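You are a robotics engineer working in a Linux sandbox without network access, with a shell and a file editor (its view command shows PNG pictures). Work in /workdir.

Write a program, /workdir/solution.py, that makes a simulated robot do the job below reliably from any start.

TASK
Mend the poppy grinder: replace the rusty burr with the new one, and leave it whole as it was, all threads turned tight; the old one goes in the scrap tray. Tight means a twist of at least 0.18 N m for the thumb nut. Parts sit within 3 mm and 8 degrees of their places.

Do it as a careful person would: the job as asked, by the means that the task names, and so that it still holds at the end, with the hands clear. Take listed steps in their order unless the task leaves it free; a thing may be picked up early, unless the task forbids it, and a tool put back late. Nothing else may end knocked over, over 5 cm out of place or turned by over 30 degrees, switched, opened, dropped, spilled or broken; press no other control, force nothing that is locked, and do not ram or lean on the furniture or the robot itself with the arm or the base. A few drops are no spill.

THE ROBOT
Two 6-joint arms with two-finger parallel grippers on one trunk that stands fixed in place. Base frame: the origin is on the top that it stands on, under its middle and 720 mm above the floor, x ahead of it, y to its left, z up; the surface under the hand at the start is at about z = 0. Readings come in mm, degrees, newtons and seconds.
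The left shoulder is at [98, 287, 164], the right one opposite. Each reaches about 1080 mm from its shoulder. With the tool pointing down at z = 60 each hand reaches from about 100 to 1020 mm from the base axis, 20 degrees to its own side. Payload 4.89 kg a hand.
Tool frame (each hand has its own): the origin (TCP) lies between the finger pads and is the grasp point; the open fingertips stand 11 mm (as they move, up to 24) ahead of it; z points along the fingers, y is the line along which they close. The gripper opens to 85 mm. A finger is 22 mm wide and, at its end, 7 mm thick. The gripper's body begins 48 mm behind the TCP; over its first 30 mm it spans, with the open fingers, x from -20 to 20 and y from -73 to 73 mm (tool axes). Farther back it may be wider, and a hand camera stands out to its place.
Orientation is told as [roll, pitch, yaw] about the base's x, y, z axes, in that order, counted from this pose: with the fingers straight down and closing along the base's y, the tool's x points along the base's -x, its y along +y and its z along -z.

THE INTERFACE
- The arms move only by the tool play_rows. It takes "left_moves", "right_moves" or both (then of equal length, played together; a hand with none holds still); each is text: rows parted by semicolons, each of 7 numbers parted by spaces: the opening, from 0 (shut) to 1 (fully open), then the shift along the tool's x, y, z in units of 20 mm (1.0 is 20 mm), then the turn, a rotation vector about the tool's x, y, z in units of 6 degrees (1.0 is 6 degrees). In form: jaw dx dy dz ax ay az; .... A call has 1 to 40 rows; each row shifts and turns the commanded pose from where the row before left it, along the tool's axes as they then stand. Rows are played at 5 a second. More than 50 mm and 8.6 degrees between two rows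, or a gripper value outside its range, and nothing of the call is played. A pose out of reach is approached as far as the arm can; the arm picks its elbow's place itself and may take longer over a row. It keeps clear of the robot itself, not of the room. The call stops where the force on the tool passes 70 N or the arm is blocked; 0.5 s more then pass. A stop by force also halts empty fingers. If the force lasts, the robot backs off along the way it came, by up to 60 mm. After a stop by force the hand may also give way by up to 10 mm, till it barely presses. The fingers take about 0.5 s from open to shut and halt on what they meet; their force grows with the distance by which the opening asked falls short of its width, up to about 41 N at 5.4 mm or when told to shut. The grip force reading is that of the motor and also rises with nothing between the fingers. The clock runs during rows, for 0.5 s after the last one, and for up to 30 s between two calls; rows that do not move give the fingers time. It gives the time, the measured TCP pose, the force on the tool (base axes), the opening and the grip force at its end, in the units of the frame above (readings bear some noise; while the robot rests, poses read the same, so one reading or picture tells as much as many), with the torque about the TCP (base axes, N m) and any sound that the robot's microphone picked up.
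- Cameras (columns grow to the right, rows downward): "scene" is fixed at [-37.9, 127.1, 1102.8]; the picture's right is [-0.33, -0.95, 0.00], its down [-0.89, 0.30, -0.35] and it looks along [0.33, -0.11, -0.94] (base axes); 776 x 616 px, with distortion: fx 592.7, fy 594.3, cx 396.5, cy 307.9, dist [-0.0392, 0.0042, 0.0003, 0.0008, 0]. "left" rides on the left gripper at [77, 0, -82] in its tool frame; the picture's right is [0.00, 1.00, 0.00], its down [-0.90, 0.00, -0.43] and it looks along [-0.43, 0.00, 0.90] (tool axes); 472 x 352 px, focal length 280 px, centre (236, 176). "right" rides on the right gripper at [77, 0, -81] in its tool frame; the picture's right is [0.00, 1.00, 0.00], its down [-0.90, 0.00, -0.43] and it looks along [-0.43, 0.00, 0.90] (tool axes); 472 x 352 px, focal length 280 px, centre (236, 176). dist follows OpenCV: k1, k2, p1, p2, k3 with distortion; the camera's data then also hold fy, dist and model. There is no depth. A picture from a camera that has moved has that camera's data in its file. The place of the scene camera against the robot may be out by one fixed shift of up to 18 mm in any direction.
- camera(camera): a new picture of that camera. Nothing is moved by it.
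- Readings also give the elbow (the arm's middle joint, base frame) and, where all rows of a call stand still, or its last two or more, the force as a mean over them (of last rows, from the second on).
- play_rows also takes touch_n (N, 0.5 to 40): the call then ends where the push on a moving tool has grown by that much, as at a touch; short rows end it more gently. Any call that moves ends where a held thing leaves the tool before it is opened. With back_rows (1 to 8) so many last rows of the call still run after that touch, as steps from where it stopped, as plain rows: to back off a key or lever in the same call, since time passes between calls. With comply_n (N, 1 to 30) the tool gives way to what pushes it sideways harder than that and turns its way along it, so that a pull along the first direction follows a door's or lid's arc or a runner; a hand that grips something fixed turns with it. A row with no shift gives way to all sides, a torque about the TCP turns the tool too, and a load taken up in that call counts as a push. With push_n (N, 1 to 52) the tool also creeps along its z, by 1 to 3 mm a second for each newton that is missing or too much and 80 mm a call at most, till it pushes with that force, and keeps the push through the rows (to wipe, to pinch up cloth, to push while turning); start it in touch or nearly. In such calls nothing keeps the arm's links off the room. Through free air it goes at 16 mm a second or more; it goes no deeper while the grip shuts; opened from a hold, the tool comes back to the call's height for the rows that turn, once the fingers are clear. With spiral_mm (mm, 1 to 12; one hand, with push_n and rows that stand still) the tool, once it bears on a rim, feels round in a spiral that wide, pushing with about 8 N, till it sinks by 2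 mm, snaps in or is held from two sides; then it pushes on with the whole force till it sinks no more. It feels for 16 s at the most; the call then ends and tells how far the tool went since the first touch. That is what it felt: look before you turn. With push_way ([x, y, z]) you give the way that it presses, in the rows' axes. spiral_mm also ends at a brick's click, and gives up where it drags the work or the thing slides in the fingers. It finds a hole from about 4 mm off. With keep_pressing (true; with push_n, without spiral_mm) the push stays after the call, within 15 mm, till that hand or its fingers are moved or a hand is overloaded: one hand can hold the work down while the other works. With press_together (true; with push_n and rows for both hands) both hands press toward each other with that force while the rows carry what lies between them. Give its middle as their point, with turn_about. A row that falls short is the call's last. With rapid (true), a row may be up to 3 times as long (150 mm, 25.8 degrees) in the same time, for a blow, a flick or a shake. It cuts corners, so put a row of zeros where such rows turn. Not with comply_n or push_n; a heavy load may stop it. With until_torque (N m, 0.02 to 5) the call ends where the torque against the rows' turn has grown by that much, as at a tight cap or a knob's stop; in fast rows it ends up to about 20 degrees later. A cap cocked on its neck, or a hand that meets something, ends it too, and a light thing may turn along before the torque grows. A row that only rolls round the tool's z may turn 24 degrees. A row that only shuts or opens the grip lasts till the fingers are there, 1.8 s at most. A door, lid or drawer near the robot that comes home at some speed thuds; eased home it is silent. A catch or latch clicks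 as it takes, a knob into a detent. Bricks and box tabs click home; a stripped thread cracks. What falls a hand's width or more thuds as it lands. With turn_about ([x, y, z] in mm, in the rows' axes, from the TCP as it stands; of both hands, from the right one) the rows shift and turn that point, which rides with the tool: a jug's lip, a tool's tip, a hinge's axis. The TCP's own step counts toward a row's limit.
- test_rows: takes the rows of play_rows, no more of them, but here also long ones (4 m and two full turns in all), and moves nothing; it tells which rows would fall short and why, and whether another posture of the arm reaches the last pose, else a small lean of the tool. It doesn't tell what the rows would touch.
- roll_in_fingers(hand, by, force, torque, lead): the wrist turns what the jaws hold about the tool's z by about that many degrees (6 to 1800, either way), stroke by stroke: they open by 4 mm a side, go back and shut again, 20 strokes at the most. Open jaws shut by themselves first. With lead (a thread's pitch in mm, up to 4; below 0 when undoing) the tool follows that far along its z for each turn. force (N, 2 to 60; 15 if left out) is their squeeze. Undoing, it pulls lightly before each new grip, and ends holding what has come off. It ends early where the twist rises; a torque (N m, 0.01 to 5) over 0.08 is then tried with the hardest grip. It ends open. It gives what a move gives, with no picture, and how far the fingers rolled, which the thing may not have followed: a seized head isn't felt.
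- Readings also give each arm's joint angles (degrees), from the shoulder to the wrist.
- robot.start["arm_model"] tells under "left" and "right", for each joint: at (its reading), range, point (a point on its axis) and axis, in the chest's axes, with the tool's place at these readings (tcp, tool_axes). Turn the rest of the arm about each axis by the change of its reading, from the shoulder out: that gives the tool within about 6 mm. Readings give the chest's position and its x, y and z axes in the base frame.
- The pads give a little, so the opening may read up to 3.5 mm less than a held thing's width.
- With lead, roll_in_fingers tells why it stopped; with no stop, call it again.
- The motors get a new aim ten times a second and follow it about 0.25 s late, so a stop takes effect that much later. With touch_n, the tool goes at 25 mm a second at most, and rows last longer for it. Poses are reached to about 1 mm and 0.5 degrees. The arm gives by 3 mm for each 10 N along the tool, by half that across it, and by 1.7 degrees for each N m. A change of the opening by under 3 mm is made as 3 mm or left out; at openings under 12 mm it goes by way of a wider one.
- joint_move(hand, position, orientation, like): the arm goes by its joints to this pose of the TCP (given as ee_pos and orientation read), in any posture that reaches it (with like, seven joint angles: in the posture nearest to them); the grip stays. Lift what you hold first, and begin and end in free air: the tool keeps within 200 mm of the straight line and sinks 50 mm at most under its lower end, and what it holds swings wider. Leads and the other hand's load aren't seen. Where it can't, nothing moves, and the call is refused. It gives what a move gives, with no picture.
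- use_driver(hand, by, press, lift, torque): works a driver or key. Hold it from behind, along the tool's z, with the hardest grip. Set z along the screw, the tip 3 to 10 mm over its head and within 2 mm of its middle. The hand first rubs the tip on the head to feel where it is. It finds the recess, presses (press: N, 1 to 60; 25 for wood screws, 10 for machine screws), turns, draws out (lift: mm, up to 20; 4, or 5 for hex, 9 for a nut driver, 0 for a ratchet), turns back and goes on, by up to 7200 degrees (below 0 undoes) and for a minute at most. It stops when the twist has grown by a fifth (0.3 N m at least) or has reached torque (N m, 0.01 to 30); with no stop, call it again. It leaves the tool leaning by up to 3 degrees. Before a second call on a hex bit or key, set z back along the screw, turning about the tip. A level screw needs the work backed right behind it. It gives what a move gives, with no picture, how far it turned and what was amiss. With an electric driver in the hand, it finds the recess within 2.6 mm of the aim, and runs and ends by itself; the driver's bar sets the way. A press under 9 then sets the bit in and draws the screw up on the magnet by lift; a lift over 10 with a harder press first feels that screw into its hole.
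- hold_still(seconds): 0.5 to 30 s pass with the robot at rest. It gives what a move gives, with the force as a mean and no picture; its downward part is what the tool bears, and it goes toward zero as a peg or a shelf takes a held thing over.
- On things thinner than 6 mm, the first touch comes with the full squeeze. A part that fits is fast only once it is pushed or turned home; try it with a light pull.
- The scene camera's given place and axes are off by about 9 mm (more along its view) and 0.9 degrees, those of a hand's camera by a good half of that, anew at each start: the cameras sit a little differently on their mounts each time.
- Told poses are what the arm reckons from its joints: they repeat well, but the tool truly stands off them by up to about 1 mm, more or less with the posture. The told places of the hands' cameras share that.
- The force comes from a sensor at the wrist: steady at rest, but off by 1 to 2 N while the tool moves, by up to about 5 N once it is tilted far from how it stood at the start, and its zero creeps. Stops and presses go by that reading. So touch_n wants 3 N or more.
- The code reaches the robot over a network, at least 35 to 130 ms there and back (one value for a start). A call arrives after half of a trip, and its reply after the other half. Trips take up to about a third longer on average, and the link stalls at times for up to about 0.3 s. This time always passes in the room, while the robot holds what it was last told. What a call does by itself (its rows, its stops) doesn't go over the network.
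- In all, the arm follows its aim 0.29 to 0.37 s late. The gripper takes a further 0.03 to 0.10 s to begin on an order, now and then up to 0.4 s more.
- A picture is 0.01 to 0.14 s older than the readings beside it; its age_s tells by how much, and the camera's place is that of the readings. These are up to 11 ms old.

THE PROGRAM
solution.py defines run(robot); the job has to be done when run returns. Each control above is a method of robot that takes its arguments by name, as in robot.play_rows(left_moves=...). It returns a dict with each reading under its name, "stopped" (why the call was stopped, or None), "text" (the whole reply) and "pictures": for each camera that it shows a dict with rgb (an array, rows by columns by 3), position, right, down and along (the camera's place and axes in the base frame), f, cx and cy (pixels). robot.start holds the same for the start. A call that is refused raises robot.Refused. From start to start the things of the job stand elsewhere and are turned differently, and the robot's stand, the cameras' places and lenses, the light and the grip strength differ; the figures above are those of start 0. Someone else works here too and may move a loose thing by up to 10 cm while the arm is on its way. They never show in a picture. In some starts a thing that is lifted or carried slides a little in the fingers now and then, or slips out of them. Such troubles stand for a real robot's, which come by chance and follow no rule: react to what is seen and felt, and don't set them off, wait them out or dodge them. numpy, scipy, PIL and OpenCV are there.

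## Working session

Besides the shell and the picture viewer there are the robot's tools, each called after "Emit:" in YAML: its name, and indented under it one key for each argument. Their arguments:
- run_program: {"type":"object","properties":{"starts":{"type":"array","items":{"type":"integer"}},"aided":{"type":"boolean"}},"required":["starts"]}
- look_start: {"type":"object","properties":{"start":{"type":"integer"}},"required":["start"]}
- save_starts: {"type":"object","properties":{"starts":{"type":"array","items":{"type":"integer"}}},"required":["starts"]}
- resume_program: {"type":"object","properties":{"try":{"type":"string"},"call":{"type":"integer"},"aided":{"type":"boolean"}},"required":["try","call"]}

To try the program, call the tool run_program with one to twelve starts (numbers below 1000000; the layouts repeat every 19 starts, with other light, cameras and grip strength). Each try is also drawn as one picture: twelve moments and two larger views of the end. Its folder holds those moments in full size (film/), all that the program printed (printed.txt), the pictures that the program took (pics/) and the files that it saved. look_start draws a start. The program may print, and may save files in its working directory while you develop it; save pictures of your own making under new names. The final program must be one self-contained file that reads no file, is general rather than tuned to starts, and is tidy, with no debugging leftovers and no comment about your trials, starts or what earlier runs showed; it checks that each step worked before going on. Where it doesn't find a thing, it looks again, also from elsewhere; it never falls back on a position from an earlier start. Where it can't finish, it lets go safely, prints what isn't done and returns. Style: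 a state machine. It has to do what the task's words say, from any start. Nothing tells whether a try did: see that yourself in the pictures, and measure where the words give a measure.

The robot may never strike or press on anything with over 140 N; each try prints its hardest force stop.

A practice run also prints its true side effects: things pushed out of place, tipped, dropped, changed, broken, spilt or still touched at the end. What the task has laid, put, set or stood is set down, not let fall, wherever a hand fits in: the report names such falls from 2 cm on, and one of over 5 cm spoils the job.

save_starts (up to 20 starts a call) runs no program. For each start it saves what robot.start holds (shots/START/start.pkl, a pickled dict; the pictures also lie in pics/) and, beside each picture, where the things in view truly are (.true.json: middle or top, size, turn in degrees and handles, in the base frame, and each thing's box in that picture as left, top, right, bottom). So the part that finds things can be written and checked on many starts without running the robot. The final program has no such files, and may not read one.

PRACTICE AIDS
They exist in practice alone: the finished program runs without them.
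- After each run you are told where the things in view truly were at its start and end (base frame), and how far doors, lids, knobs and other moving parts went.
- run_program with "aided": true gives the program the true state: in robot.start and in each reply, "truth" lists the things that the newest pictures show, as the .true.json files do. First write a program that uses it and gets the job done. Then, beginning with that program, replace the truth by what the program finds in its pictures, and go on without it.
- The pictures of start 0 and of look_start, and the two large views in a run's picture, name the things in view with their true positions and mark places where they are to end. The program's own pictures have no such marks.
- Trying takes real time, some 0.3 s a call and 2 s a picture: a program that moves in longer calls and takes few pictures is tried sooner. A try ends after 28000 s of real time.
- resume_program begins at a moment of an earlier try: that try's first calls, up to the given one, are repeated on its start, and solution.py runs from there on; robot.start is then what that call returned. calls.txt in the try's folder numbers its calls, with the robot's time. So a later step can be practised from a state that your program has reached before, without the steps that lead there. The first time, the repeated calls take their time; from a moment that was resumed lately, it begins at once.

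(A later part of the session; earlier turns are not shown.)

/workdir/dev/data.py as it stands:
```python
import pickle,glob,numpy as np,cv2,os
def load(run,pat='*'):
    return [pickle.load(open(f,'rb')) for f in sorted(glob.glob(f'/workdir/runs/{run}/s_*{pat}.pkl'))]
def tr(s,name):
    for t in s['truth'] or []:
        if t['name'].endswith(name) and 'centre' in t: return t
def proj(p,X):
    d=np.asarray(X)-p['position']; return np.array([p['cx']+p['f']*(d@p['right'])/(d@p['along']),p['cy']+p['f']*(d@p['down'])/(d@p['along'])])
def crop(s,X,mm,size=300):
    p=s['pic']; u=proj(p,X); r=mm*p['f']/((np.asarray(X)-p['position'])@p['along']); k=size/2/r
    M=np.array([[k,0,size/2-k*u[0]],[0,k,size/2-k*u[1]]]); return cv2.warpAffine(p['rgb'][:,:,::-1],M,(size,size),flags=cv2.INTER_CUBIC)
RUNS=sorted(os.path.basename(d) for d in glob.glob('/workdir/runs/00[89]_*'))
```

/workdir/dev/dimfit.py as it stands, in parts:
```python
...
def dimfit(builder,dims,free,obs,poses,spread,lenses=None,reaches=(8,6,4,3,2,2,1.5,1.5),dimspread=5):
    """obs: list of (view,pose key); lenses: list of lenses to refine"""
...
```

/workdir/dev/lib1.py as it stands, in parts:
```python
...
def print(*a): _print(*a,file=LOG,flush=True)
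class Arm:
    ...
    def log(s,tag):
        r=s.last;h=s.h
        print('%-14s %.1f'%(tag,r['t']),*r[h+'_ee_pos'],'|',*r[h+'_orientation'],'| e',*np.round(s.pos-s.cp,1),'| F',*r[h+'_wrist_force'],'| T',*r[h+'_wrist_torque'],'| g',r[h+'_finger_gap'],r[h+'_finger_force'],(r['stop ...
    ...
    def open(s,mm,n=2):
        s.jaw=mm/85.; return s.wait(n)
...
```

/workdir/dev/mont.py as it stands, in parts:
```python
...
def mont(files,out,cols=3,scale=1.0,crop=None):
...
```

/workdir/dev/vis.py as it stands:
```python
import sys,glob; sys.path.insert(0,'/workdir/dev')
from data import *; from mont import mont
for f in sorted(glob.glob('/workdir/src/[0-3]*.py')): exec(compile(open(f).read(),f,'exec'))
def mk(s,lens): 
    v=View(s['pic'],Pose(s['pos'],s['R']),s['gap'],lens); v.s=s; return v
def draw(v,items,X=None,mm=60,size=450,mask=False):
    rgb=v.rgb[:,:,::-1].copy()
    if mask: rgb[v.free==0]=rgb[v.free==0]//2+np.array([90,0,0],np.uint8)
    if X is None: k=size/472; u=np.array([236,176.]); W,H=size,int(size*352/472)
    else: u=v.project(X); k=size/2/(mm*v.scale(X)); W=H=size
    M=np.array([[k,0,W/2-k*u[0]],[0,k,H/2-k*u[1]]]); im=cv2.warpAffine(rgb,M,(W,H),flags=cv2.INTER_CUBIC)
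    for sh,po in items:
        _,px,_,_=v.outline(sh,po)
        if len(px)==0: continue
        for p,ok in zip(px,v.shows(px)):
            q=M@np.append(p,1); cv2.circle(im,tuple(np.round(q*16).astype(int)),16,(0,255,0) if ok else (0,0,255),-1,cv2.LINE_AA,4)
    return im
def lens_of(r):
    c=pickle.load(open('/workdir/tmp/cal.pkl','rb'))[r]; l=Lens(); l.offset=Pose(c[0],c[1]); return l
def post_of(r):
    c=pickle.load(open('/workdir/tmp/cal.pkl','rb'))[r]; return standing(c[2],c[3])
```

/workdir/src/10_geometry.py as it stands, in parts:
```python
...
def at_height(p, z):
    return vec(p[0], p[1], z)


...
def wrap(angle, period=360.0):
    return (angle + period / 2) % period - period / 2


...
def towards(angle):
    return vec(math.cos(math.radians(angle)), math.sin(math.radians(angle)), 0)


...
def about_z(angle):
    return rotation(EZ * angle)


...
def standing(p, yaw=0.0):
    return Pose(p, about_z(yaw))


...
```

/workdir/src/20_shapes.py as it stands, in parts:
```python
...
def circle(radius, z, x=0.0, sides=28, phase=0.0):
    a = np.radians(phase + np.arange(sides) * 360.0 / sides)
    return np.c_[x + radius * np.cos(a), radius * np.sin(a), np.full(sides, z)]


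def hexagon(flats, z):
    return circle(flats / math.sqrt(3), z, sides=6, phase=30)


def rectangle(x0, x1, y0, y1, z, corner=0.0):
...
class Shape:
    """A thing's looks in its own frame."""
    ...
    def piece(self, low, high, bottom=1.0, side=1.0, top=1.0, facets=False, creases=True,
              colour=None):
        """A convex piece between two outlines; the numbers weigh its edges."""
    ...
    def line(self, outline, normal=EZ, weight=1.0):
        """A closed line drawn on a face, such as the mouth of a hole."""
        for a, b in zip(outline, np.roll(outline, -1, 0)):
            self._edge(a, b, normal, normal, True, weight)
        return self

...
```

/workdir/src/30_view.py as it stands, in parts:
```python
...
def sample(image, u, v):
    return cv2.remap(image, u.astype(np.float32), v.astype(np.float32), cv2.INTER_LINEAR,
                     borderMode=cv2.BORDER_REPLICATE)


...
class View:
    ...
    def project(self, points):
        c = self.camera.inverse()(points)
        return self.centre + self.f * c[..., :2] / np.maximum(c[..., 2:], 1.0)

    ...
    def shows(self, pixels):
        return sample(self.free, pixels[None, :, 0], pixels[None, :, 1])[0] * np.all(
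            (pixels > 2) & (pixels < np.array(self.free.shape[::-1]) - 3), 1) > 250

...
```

View /workdir/tmp/m.png

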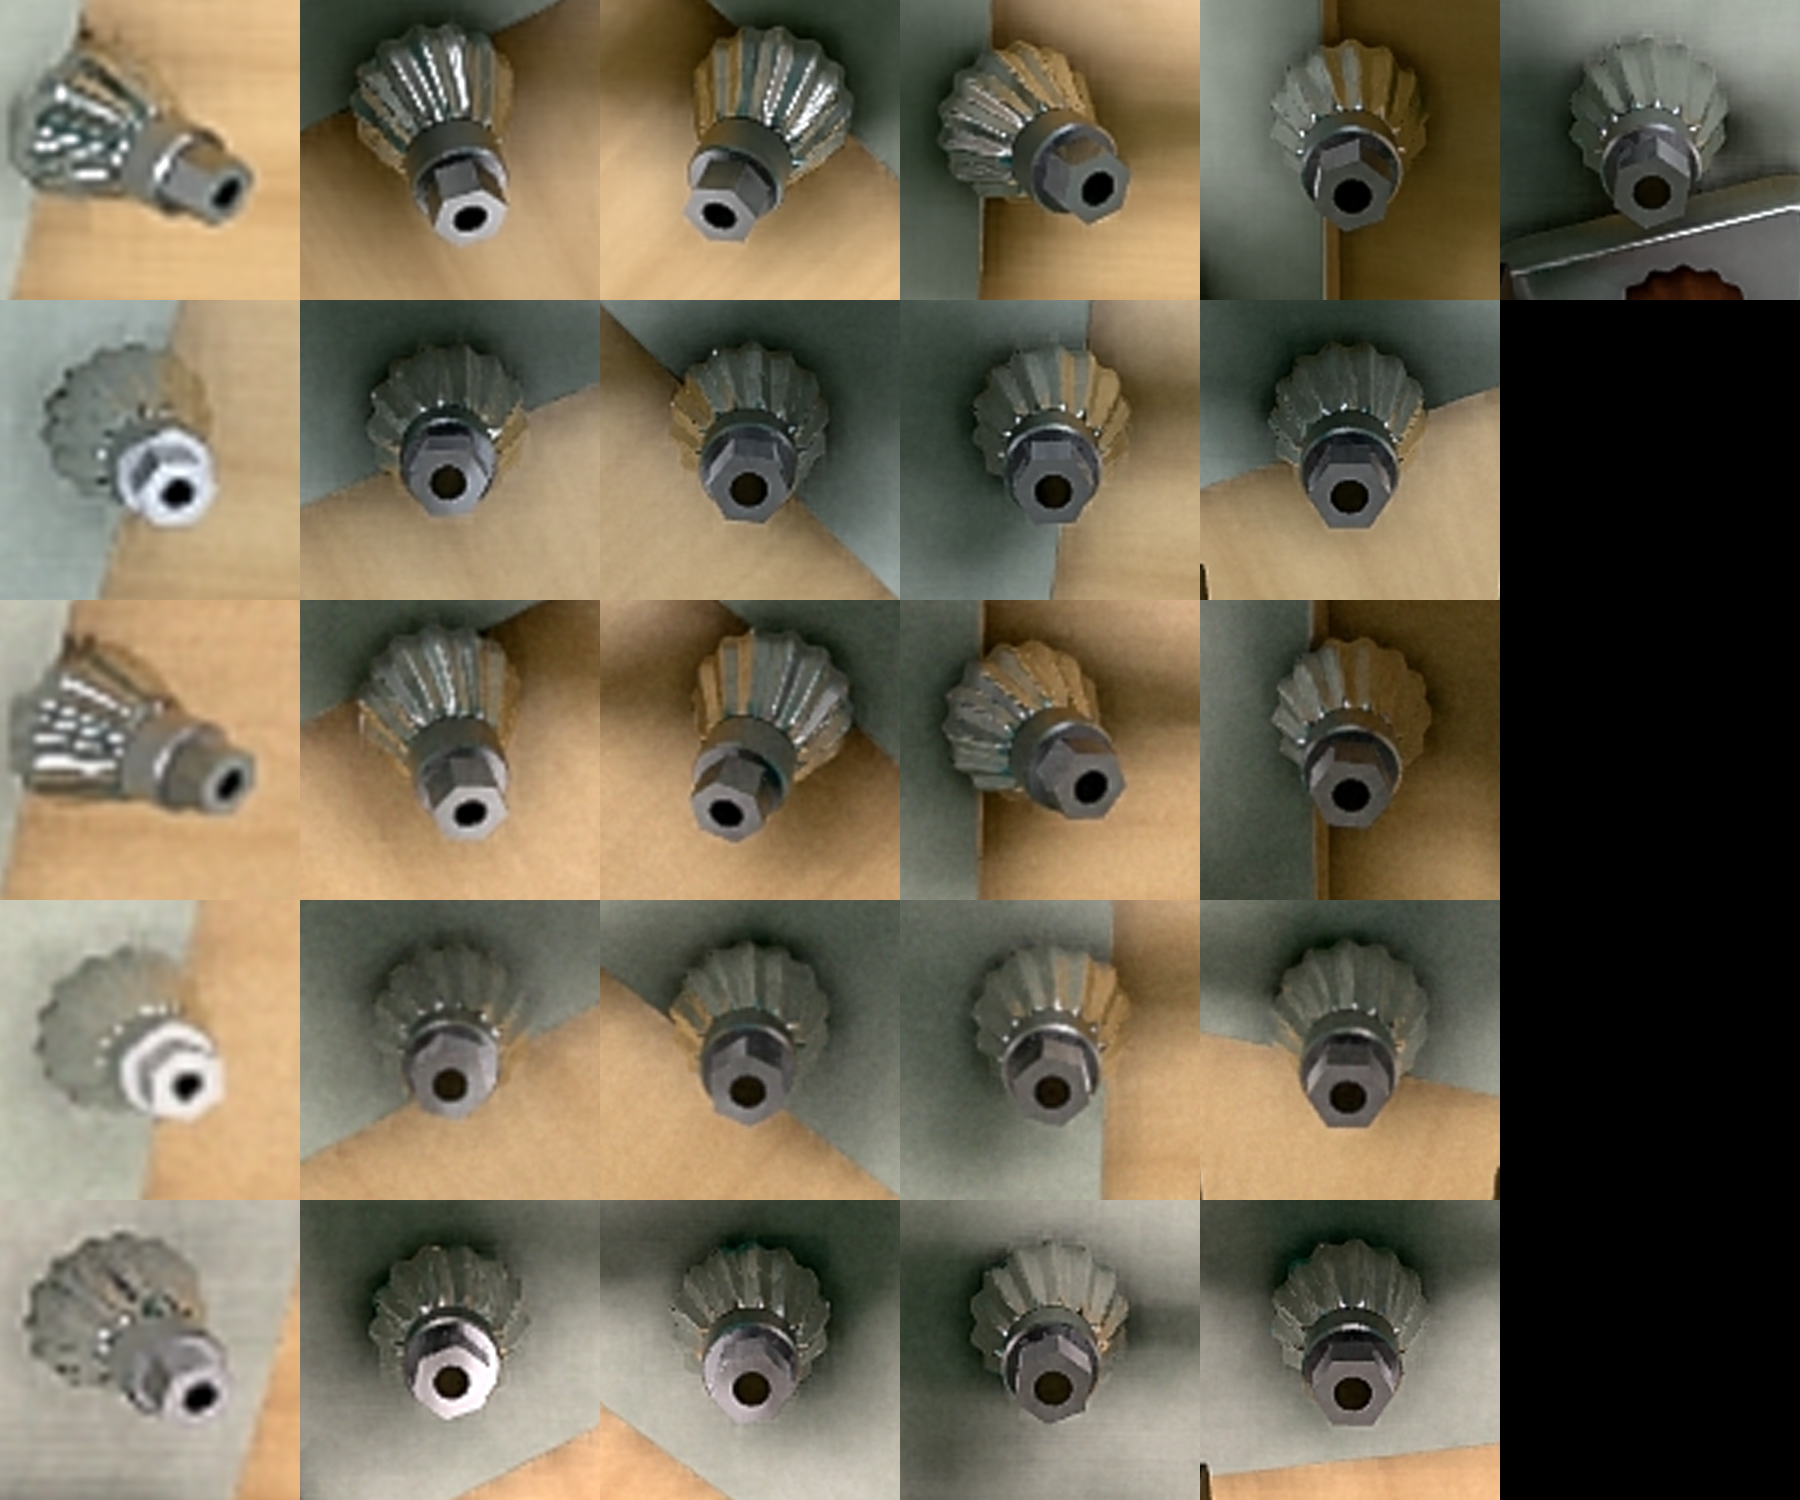

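View /workdir/tmp/m1.png

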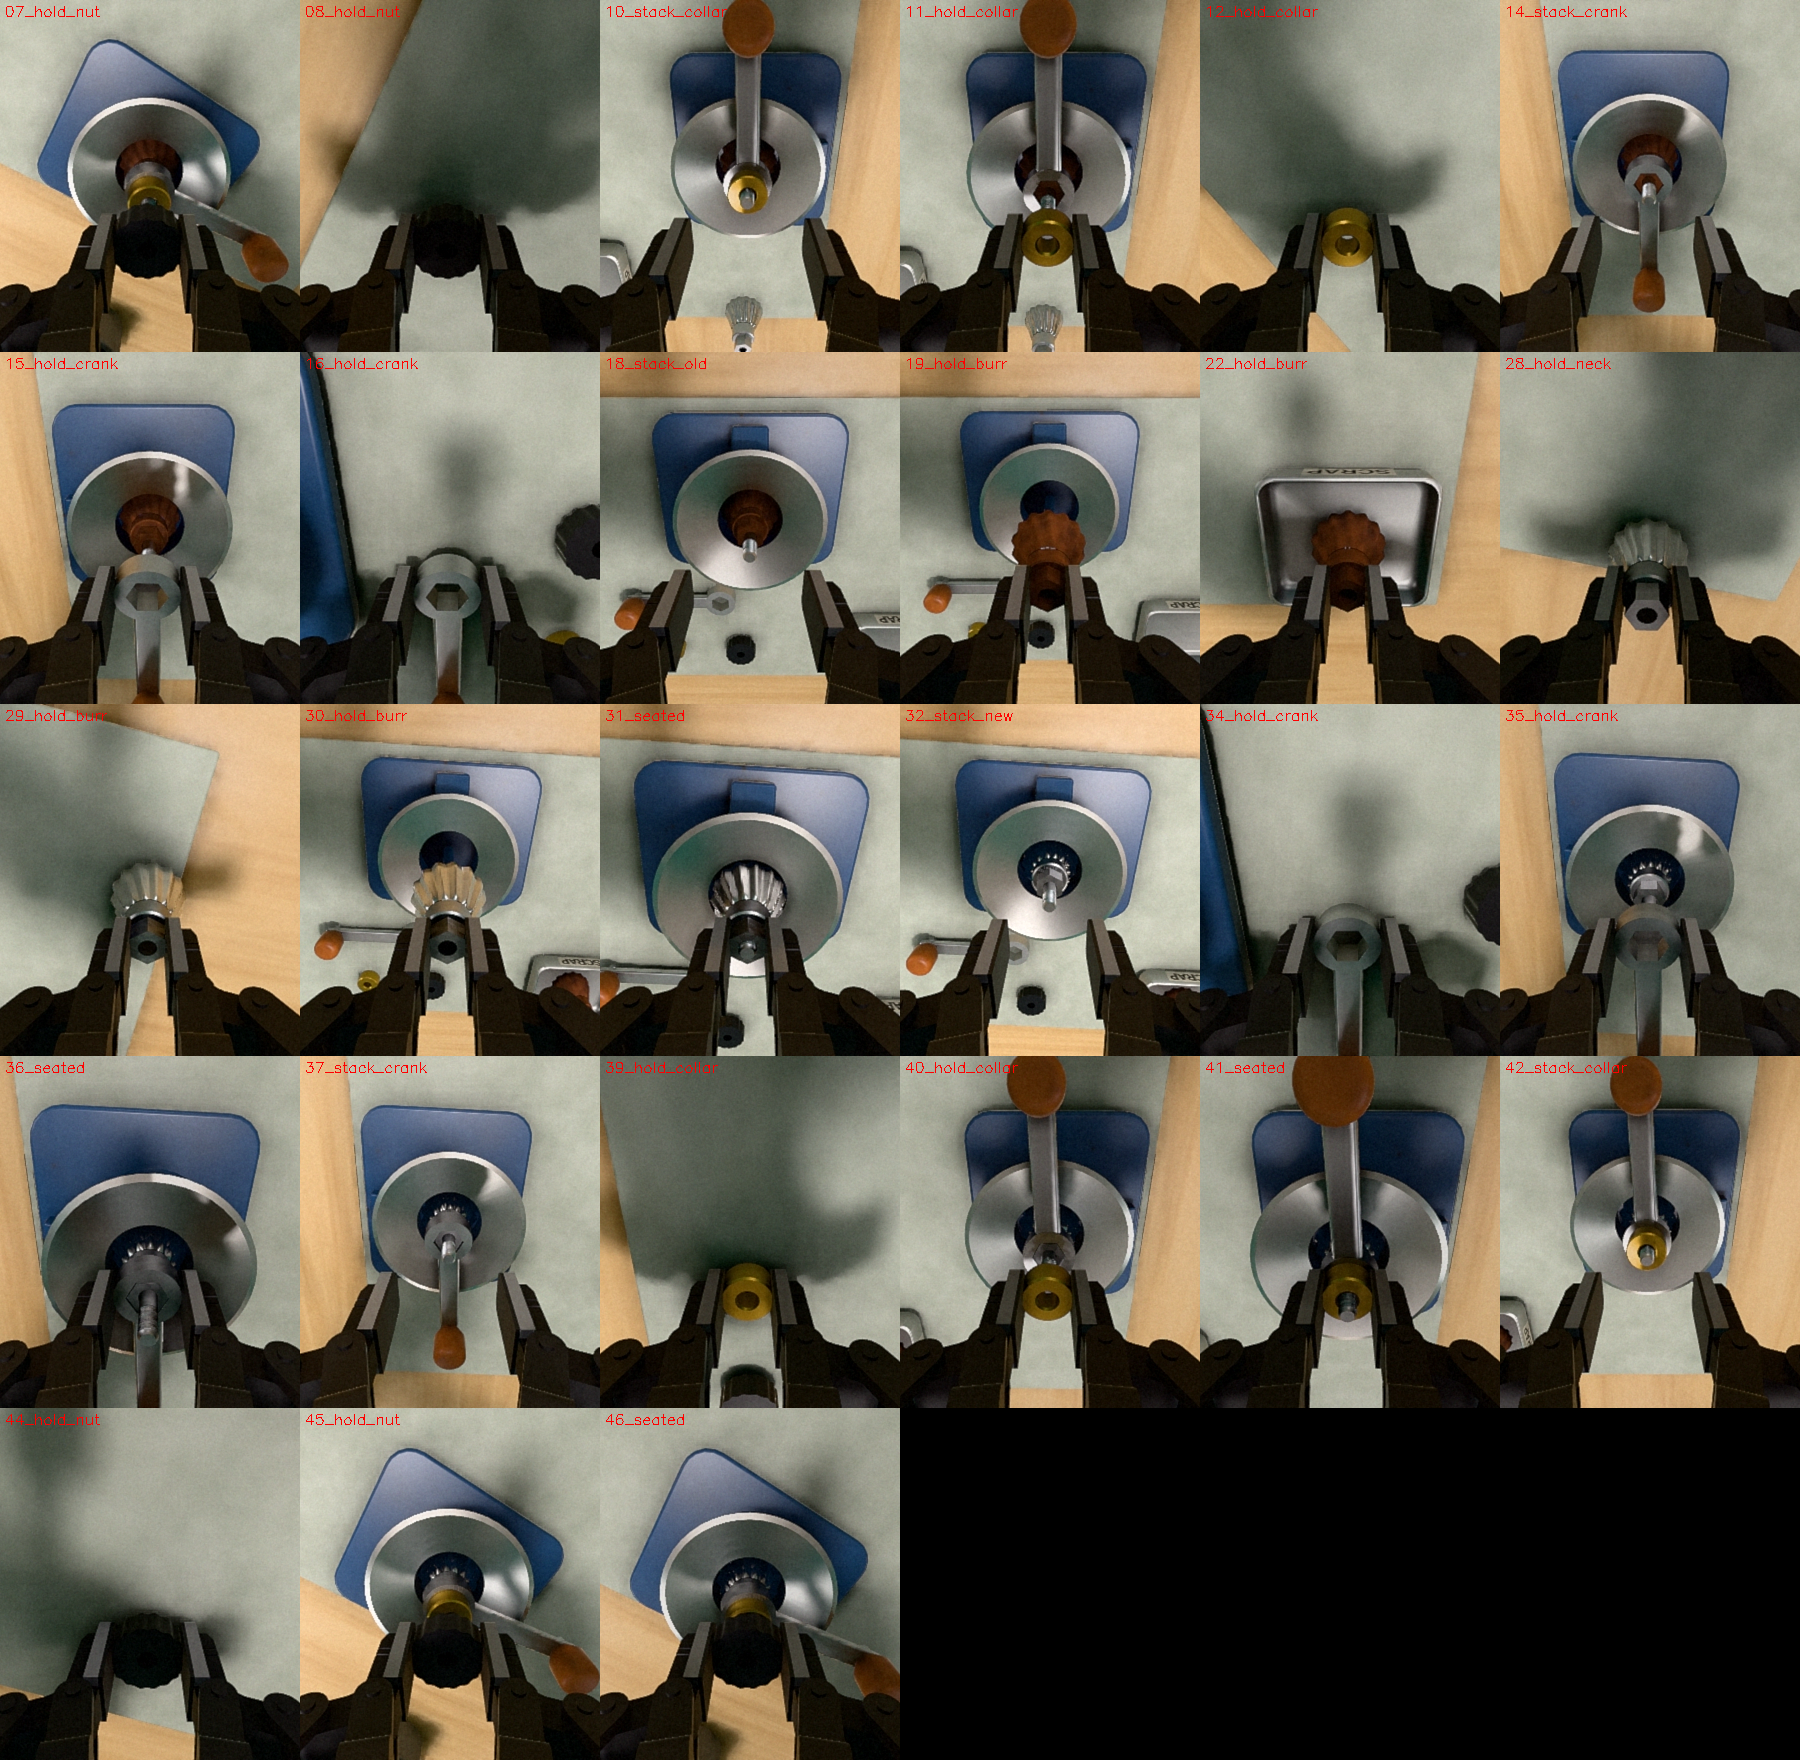

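```bash
cd /workdir && cat > tmp/t6.py <<'EOF'
exec(open('/workdir/dev/dimfit.py').read())
def nut(r,h,br,rb,zb):
    return Shape(2).piece(circle(rb,zb),circle(r,h),1,1,1).line(circle(br,h,sides=14))
def collar(r,h,br,zb):
    return Shape(2).piece(circle(r,zb),circle(r,h),1,1,1).line(circle(br,h,sides=14))
def crank(r,h,af,aw,a0,a1,kx,kr,k0,k1,k2,kt):
    s=Shape(2.5).piece(circle(r,0),circle(r,h)).line(hexagon(af,h))
    s.piece(rectangle(12,80,-aw,aw,a0),rectangle(12,80,-aw,aw,a1),creases=False)
    s.piece(circle(kr,k0,kx,16),circle(kr,k1,kx,16),1,1,0,creases=False).piece(circle(kr,k1,kx,16),circle(kt,k2,kx,16),0,1,1,creases=False)
    return s
def burr(r0,z0,r1,z1,rn,z2,af,z3,br):
    s=Shape(2).piece(circle(r0,z0),circle(r1,z1),1,1,0).piece(circle(rn,z1),circle(rn,z2)).piece(hexagon(af,z2),hexagon(af,z3),facets=True)
    return s.line(circle(br,z3,sides=14))
def tray(a,b,c,h,w,fi):
    s=Shape(4).piece(rectangle(-a,a,-b,b,0,c),rectangle(-a,a,-b,b,h,c),0,0,1)
    return s.line(rectangle(-a+w,a-w,-b+w,b-w,h,c-w))
def go(builder,dims,free,pats,name,spread,pose_of,mm,show):
    obs=[];poses={}
    for r in RUNS:
        l=lens_of(r)
        for s in load(r):
            if s['name'][3:] not in pats: continue
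            t=tr(s,name)
            if not t or t['tilt']>2: continue
            k=(r,tuple(t['centre']),t['yaw']); poses[k]=pose_of(t); obs.append((mk(s,l),k))
    p0=dict(poses)
    dims=dimfit(builder,dims,free,obs,poses,spread,reaches=(4,3,2,2,1.5,1.5,1.5),dimspread=2)
    print(name,len(obs),{k:round(float(v),2) for k,v in dims.items()})
    E=np.array([[*(poses[k].p-p0[k].p),wrap(poses[k].yaw-p0[k].yaw)] for k in poses]); print('  err mean',E.mean(0).round(2),'sd',E.std(0).round(2),'max',abs(E).max(0).round(2))
    S=builder(**dims)
    return [draw(v,[(S,poses[k])],poses[k](show),mm,360) for v,k in obs[::max(1,len(obs)//5)][:5]]
P=lambda t:standing([*t['centre'][:2],12],t['yaw'])
ims=go(nut,dict(r=15.6,h=16,br=4.3,rb=15.6,zb=2),['r','br','zb'],('put_nut','see_nut'),'nut',[5,5,.01,.01,.01,.01],P,26,[0,0,8])
ims+=go(collar,dict(r=12,h=13,br=5,zb=0),['r','br','zb','h'],('put_collar','see_collar'),'collar',[5,5,.01,.01,.01,.01],P,22,[0,0,8])
ims+=go(crank,dict(r=15.5,h=12,af=17,aw=7,a0=3,a1=10,kx=84,kr=10,k0=14,k1=33,k2=38,kt=6),['r','h','af','aw','a1','kx','kr','k0','k1','kt'],('put_crank','see_crank','stack_old','stack_new'),'crank',[5,5,.01,.01,.01,5],lambda t:standing(at_height(np.array(t['centre'])-41.3*towards(t['yaw']),12),t['yaw']),72,[42,0,18])
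ims+=go(burr,dict(r0=21,z0=1,r1=12.5,z1=25,rn=12,z2=38,af=16,z3=49,br=4.5),['r0','z0','r1','z1','rn','z2','af','z3','br'],('new',),'new burr',[5,5,.01,.01,.01,10],lambda t:standing([*t['centre'][:2],12],t['yaw']+30),38,[0,0,25])
ims+=go(tray,dict(a=50,b=42.5,c=10,h=22,w=2.5,fi=8),['a','b','c','h','w'],('tray','ov0','ov1'),'tray',[5,5,.01,.01,.01,10],P,80,[0,0,15])
mont(ims,'tmp/m.png',5,1)
EOF
time python3 tmp/t6.py
```

```text
nut 29 {'r': 16.03, 'h': 16.0, 'br': 4.44, 'rb': 15.6, 'zb': 2.04}
  err mean [-0.22  0.17  0.    0.  ] sd [0.36 0.47 0.   0.  ] max [0.79 1.18 0.   0.  ]
collar 29 {'r': 12.06, 'h': 12.2, 'br': 4.67, 'zb': 1.38}
  err mean [-0.04  0.34  0.   -0.  ] sd [0.34 0.46 0.   0.  ] max [0.81 1.49 0.   0.  ]
crank 60 {'r': 15.17, 'h': 12.18, 'af': 16.62, 'aw': 7.12, 'a0': 3.0, 'a1': 9.79, 'kx': 85.33, 'kr': 11.39, 'k0': 16.96, 'k1': 35.75, 'k2': 38.0, 'kt': 8.93}
  err mean [ 0.29  0.45 -0.   -0.25] sd [0.6  0.62 0.   0.4 ] max [1.85 1.69 0.   1.07]
new burr 56 {'r0': 21.61, 'z0': 5.33, 'r1': 14.93, 'z1': 23.99, 'rn': 11.37, 'z2': 39.09, 'af': 16.48, 'z3': 49.16, 'br': 4.08}
  err mean [-0.18  0.16  0.    7.66] sd [ 0.38  0.41  0.   14.85] max [ 0.96  1.06  0.   29.92]
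tray 53 {'a': 48.9, 'b': 42.05, 'c': 11.37, 'h': 19.54, 'w': 1.73, 'fi': 8.0}
  err mean [ 0.14 -0.75 -0.   -0.12] sd [0.56 0.57 0.   0.37] max [1.74 1.76 0.   0.73]
real	0m6.536s
user	0m5.620s
sys	0m0.387s
```

View /workdir/tmp/m.png

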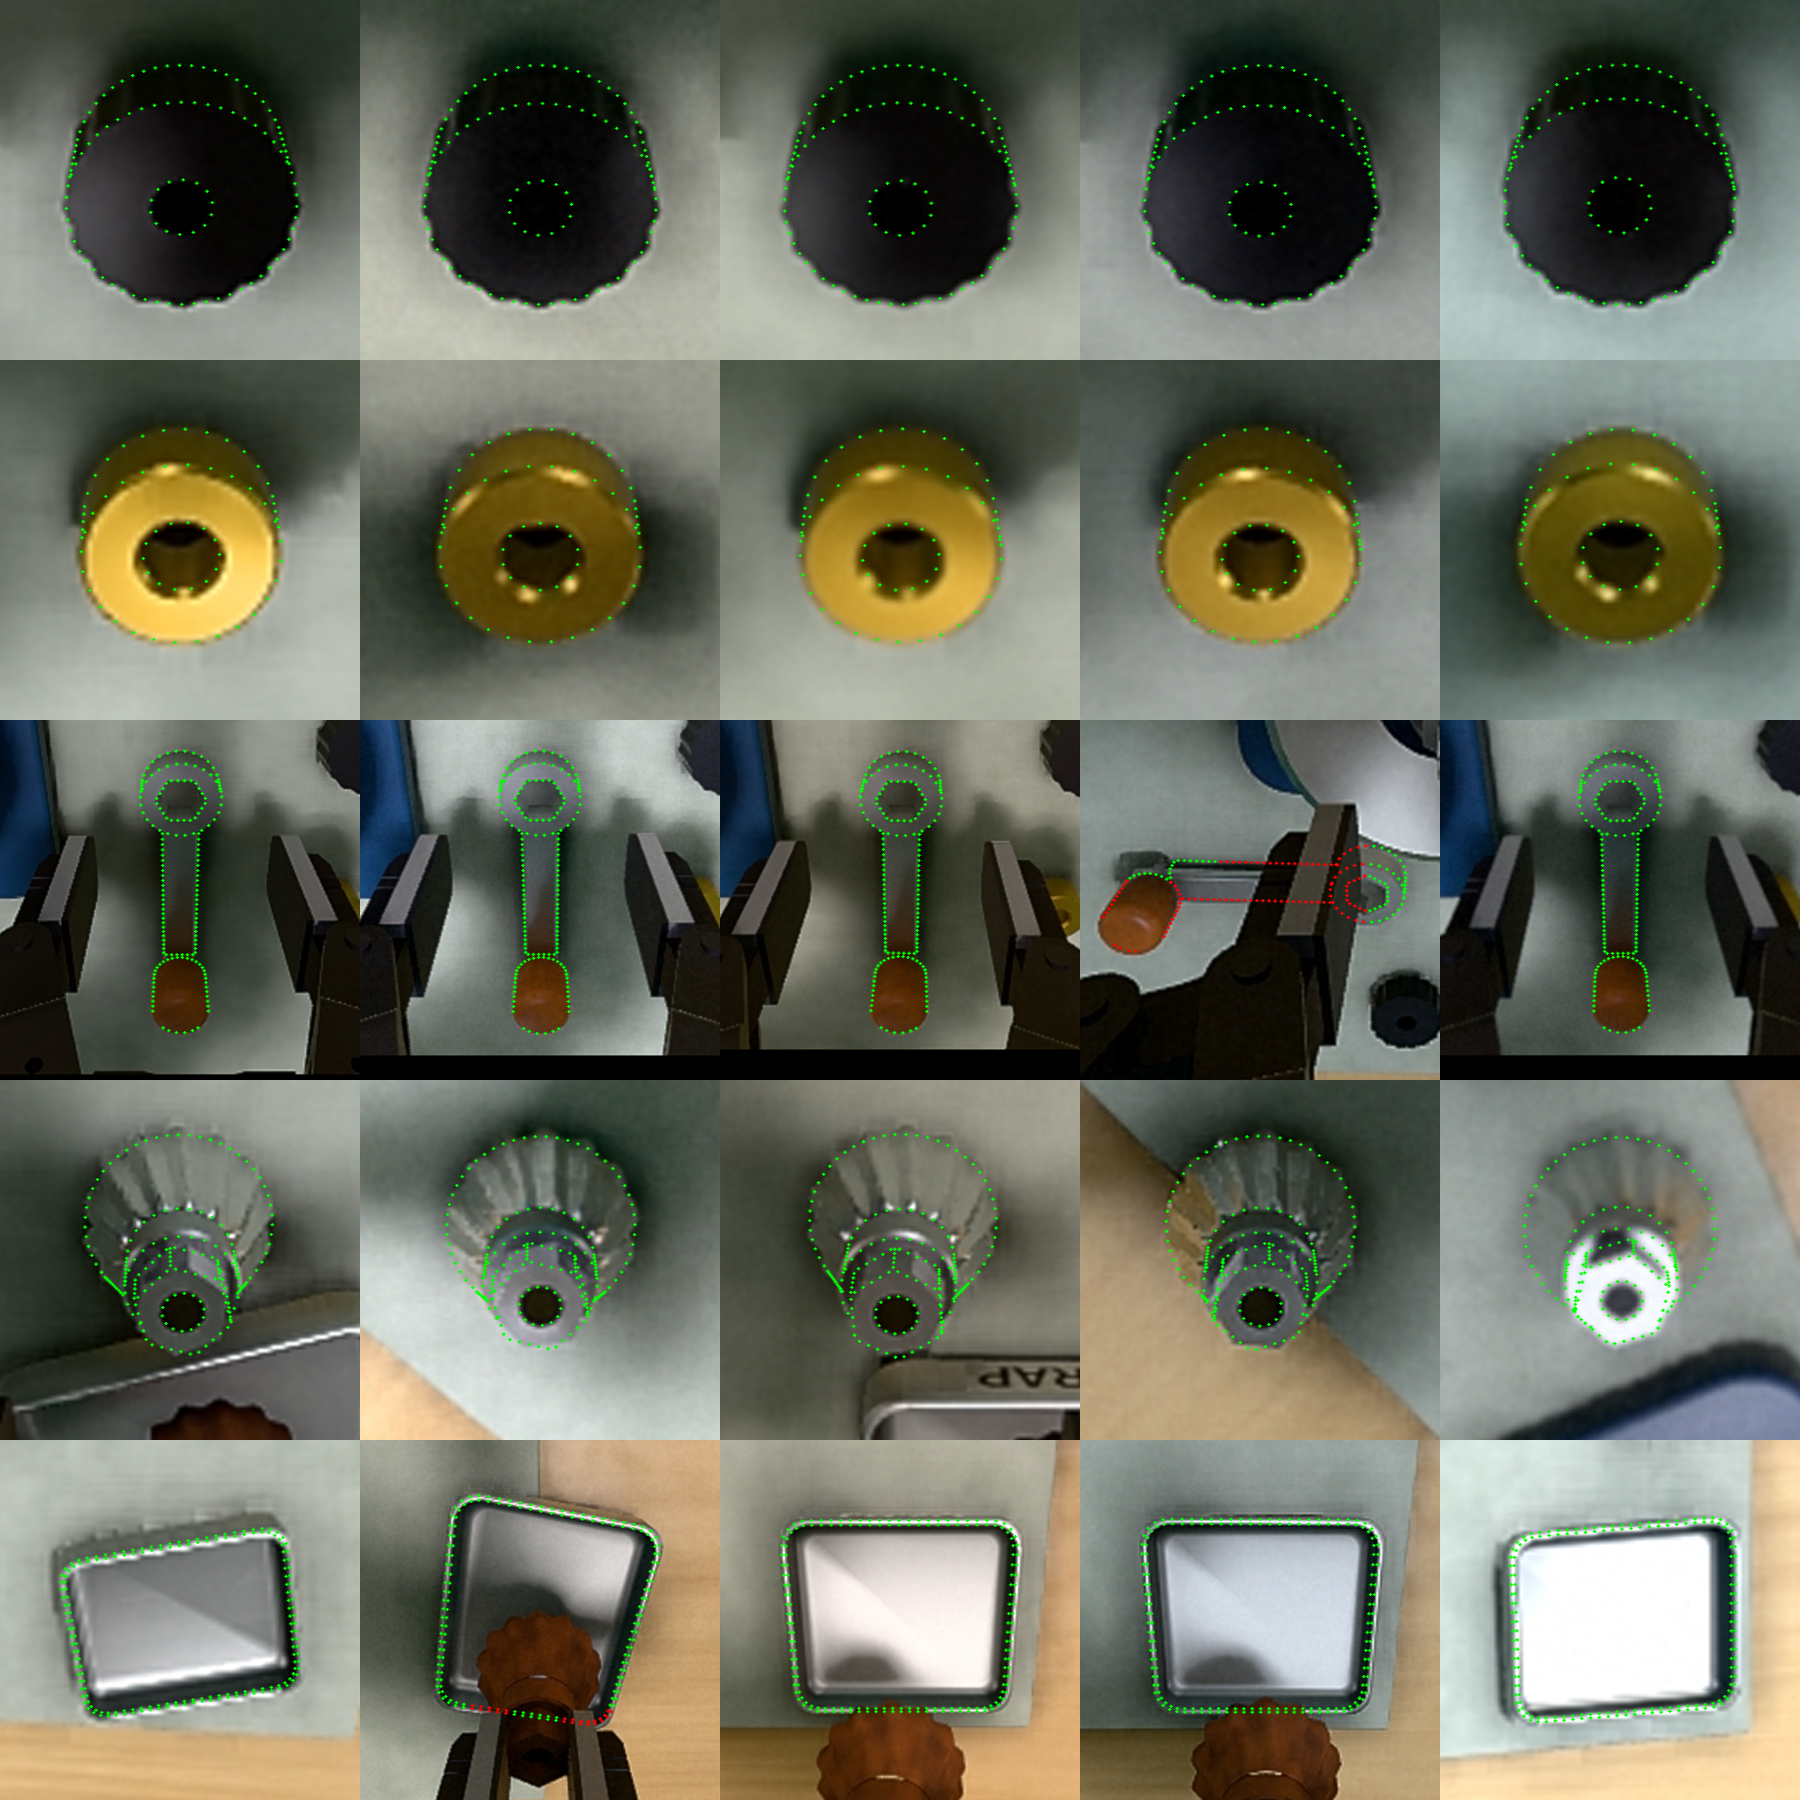

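```bash
cd /workdir && python3 - <<'EOF'
s=open('tmp/t6.py').read()
head=s.split("ims=go(nut")[0]
open('tmp/t7.py','w').write(head+'''
ims=go(burr,dict(r0=21,z0=3,r1=13,z1=25,rn=12,z2=38,af=16,z3=49,br=4.2),['r0','z0','r1','z1','rn','z2','af','z3','br'],('new',),'new burr',[5,5,.01,.01,.01,10],P,38,[0,0,25])
ims+=go(burr,dict(r0=21,z0=3,r1=13,z1=25,rn=12,z2=38,af=16,z3=49,br=4.2),['r0','z0','r1','z1','rn','z2','af','z3','br'],('put_burr','new','see_nut','see_collar','stack_new'),'rusty burr',[5,5,.01,.01,.01,10],lambda t:standing([*t['centre'][:2],16],t['yaw']),38,[0,0,25])
mont(ims,'tmp/m.png',5,1)
''')
EOF
python3 tmp/t7.py
cat > tmp/t8.py <<'EOF'
exec(open('/workdir/dev/vis.py').read())
import collections
S=collections.defaultdict(list)
for r in RUNS:
    l=lens_of(r); G=post_of(r); ss=load(r)
    v=mk(ss[0],l); P=np.array([G([a,b,12]) for a in range(-200,201,20) for b in range(-70,221,20)]); px=v.project(P); px=px[v.shows(px)]
    b=np.median(sample(v.rgb,px[None,:,0],px[None,:,1])[0],0); print(r,b,end=';')
    gain=(b.mean()/b).astype(np.float32)
    for s in ss:
        v=mk(s,l); rgb=np.log(cv2.GaussianBlur(v.rgb.astype(np.float32),(0,0),.8)*gain+6)
        med=np.median(rgb[v.free>0].mean(1))
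        def add(k,P):
            px=v.project(np.atleast_2d(P)); px=px[v.shows(px)]
            if len(px): 
                c=sample(rgb,px[None,:,0],px[None,:,1])[0]; S[k]+=[[x[0]-x[1],x[1]-x[2],x.mean(),x.mean()-med] for x in c]
        n=s['name'][3:]
        if n in('ov0','ov1'):
            add('plate',G([[65,-50,26],[-65,-50,26],[-65,45,26],[65,45,26]])); add('table',G([[0,-110,0],[-250,100,0],[-100,260,0],[100,260,0]])); add('board',G([[0,100,12],[120,200,12],[-100,-60,12]]))
        if n in('put_nut','see_nut','put_collar','see_collar','put_crank','see_crank','stack_old','stack_new','new','put_burr','ov0'):
            for nm,key in(('nut','nut'),('collar','collar'),('rusty burr','rust'),('crank','knob'),('new burr','bore'),('new burr','hex')):
                t=tr(s,nm)
                if not t or t['tilt']>3: continue
                c=np.array(t['centre']); top=t['foot_top_z'][1]
                if key in('collar','rust') and top>70: continue
                if key=='knob': add(key,circle(4,top,44,6)@about_z(t['yaw']).T+at_height(c,0))
                elif key=='bore': 
                    if top<70: add(key,at_height(c,top))
                else: add(key,circle({'nut':10,'collar':8.5,'rust':6.3,'hex':6.3}[key],top,sides=6)+at_height(c,0))
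                if key=='rust': add('rustcone',circle(17,top-37,sides=6)+at_height(c,0))
print()
for k,x in S.items():
    print('%-9s'%k,len(x),' | '.join(' '.join('%.2f'%q for q in np.percentile(np.array(x)[:,i],[3,15,50,85,97])) for i in range(4)))
EOF
python3 tmp/t8.py
```

```text
new burr 56 {'r0': 21.61, 'z0': 5.65, 'r1': 15.06, 'z1': 23.95, 'rn': 11.34, 'z2': 38.83, 'af': 16.23, 'z3': 49.15, 'br': 4.08}
  err mean [-0.18  0.14  0.   -0.29] sd [0.36 0.4  0.   1.01] max [0.88 1.05 0.   1.81]
rusty burr 121 {'r0': 21.8, 'z0': 2.54, 'r1': 13.69, 'z1': 26.35, 'rn': 12.04, 'z2': 37.54, 'af': 15.91, 'z3': 49.32, 'br': 4.14}
  err mean [ 0.12 -0.33  0.   -0.54] sd [0.47 0.79 0.   0.49] max [0.85 1.91 0.   1.86]
008_start0 [174. 182. 170.];008_start1 [162. 169. 159.];008_start14 [154. 156. 144.];008_start5 [211. 220. 215.];009_start10 [194. 189. 175.];009_start11 [168. 174. 158.];009_start12 [182. 181. 162.];009_start13 [153. 164. 159.];009_start15 [158. 165. 159.];009_start2 [155. 168. 162.];009_start3 [178. 200. 195.];009_start4 [176. 178. 163.];009_start6 [181. 195. 189.];009_start7 [177. 188. 182.];009_start8 [189. 191. 173.];009_start9 [183. 191. 181.];
plate     128 -0.63 -0.45 -0.15 -0.02 -0.01 | -0.51 -0.46 -0.32 -0.21 -0.18 | 3.90 4.18 4.70 5.13 5.31 | -1.16 -0.87 -0.46 -0.01 0.09
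table     121 0.15 0.20 0.22 0.23 0.24 | 0.11 0.19 0.26 0.30 0.31 | 4.94 5.05 5.15 5.26 5.40 | -0.17 -0.03 0.02 0.08 0.19
board     96 -0.03 -0.01 -0.00 0.01 0.01 | -0.01 -0.00 0.00 0.02 0.04 | 4.53 4.95 5.17 5.28 5.40 | -0.42 -0.10 0.07 0.10 0.12
nut       833 -0.35 -0.18 0.04 0.10 0.19 | -0.26 -0.21 -0.14 -0.04 0.09 | 2.45 2.97 3.46 3.99 4.49 | -2.62 -2.11 -1.52 -1.15 -0.69
knob      306 0.52 0.55 0.59 0.62 0.64 | 0.36 0.52 0.77 1.09 1.29 | 3.53 3.66 3.96 4.50 4.70 | -1.37 -1.24 -1.03 -0.60 -0.47
collar    205 0.12 0.23 0.26 0.27 0.29 | 0.61 0.85 1.40 1.95 2.06 | 3.67 3.79 4.25 4.95 5.17 | -1.43 -1.28 -0.91 -0.17 0.04
rust      282 0.50 0.53 0.57 0.65 0.69 | 0.28 0.36 0.46 1.16 1.29 | 3.25 3.39 4.32 4.52 4.60 | -1.80 -1.68 -0.76 -0.66 -0.58
rustcone  352 0.42 0.62 0.70 0.76 0.82 | 0.12 0.47 0.76 1.01 1.20 | 2.35 3.04 3.41 3.83 4.21 | -2.75 -2.05 -1.68 -1.31 -0.99
bore      77 -0.01 0.04 0.18 0.23 0.26 | -0.15 -0.07 0.78 0.98 1.06 | 2.29 2.65 3.03 3.66 4.25 | -2.79 -2.38 -2.11 -1.44 -0.84
hex       551 -0.05 0.02 0.04 0.05 0.07 | -0.10 -0.09 -0.05 -0.02 0.01 | 4.03 4.38 4.80 5.41 5.54 | -1.02 -0.68 -0.35 0.29 0.42
```

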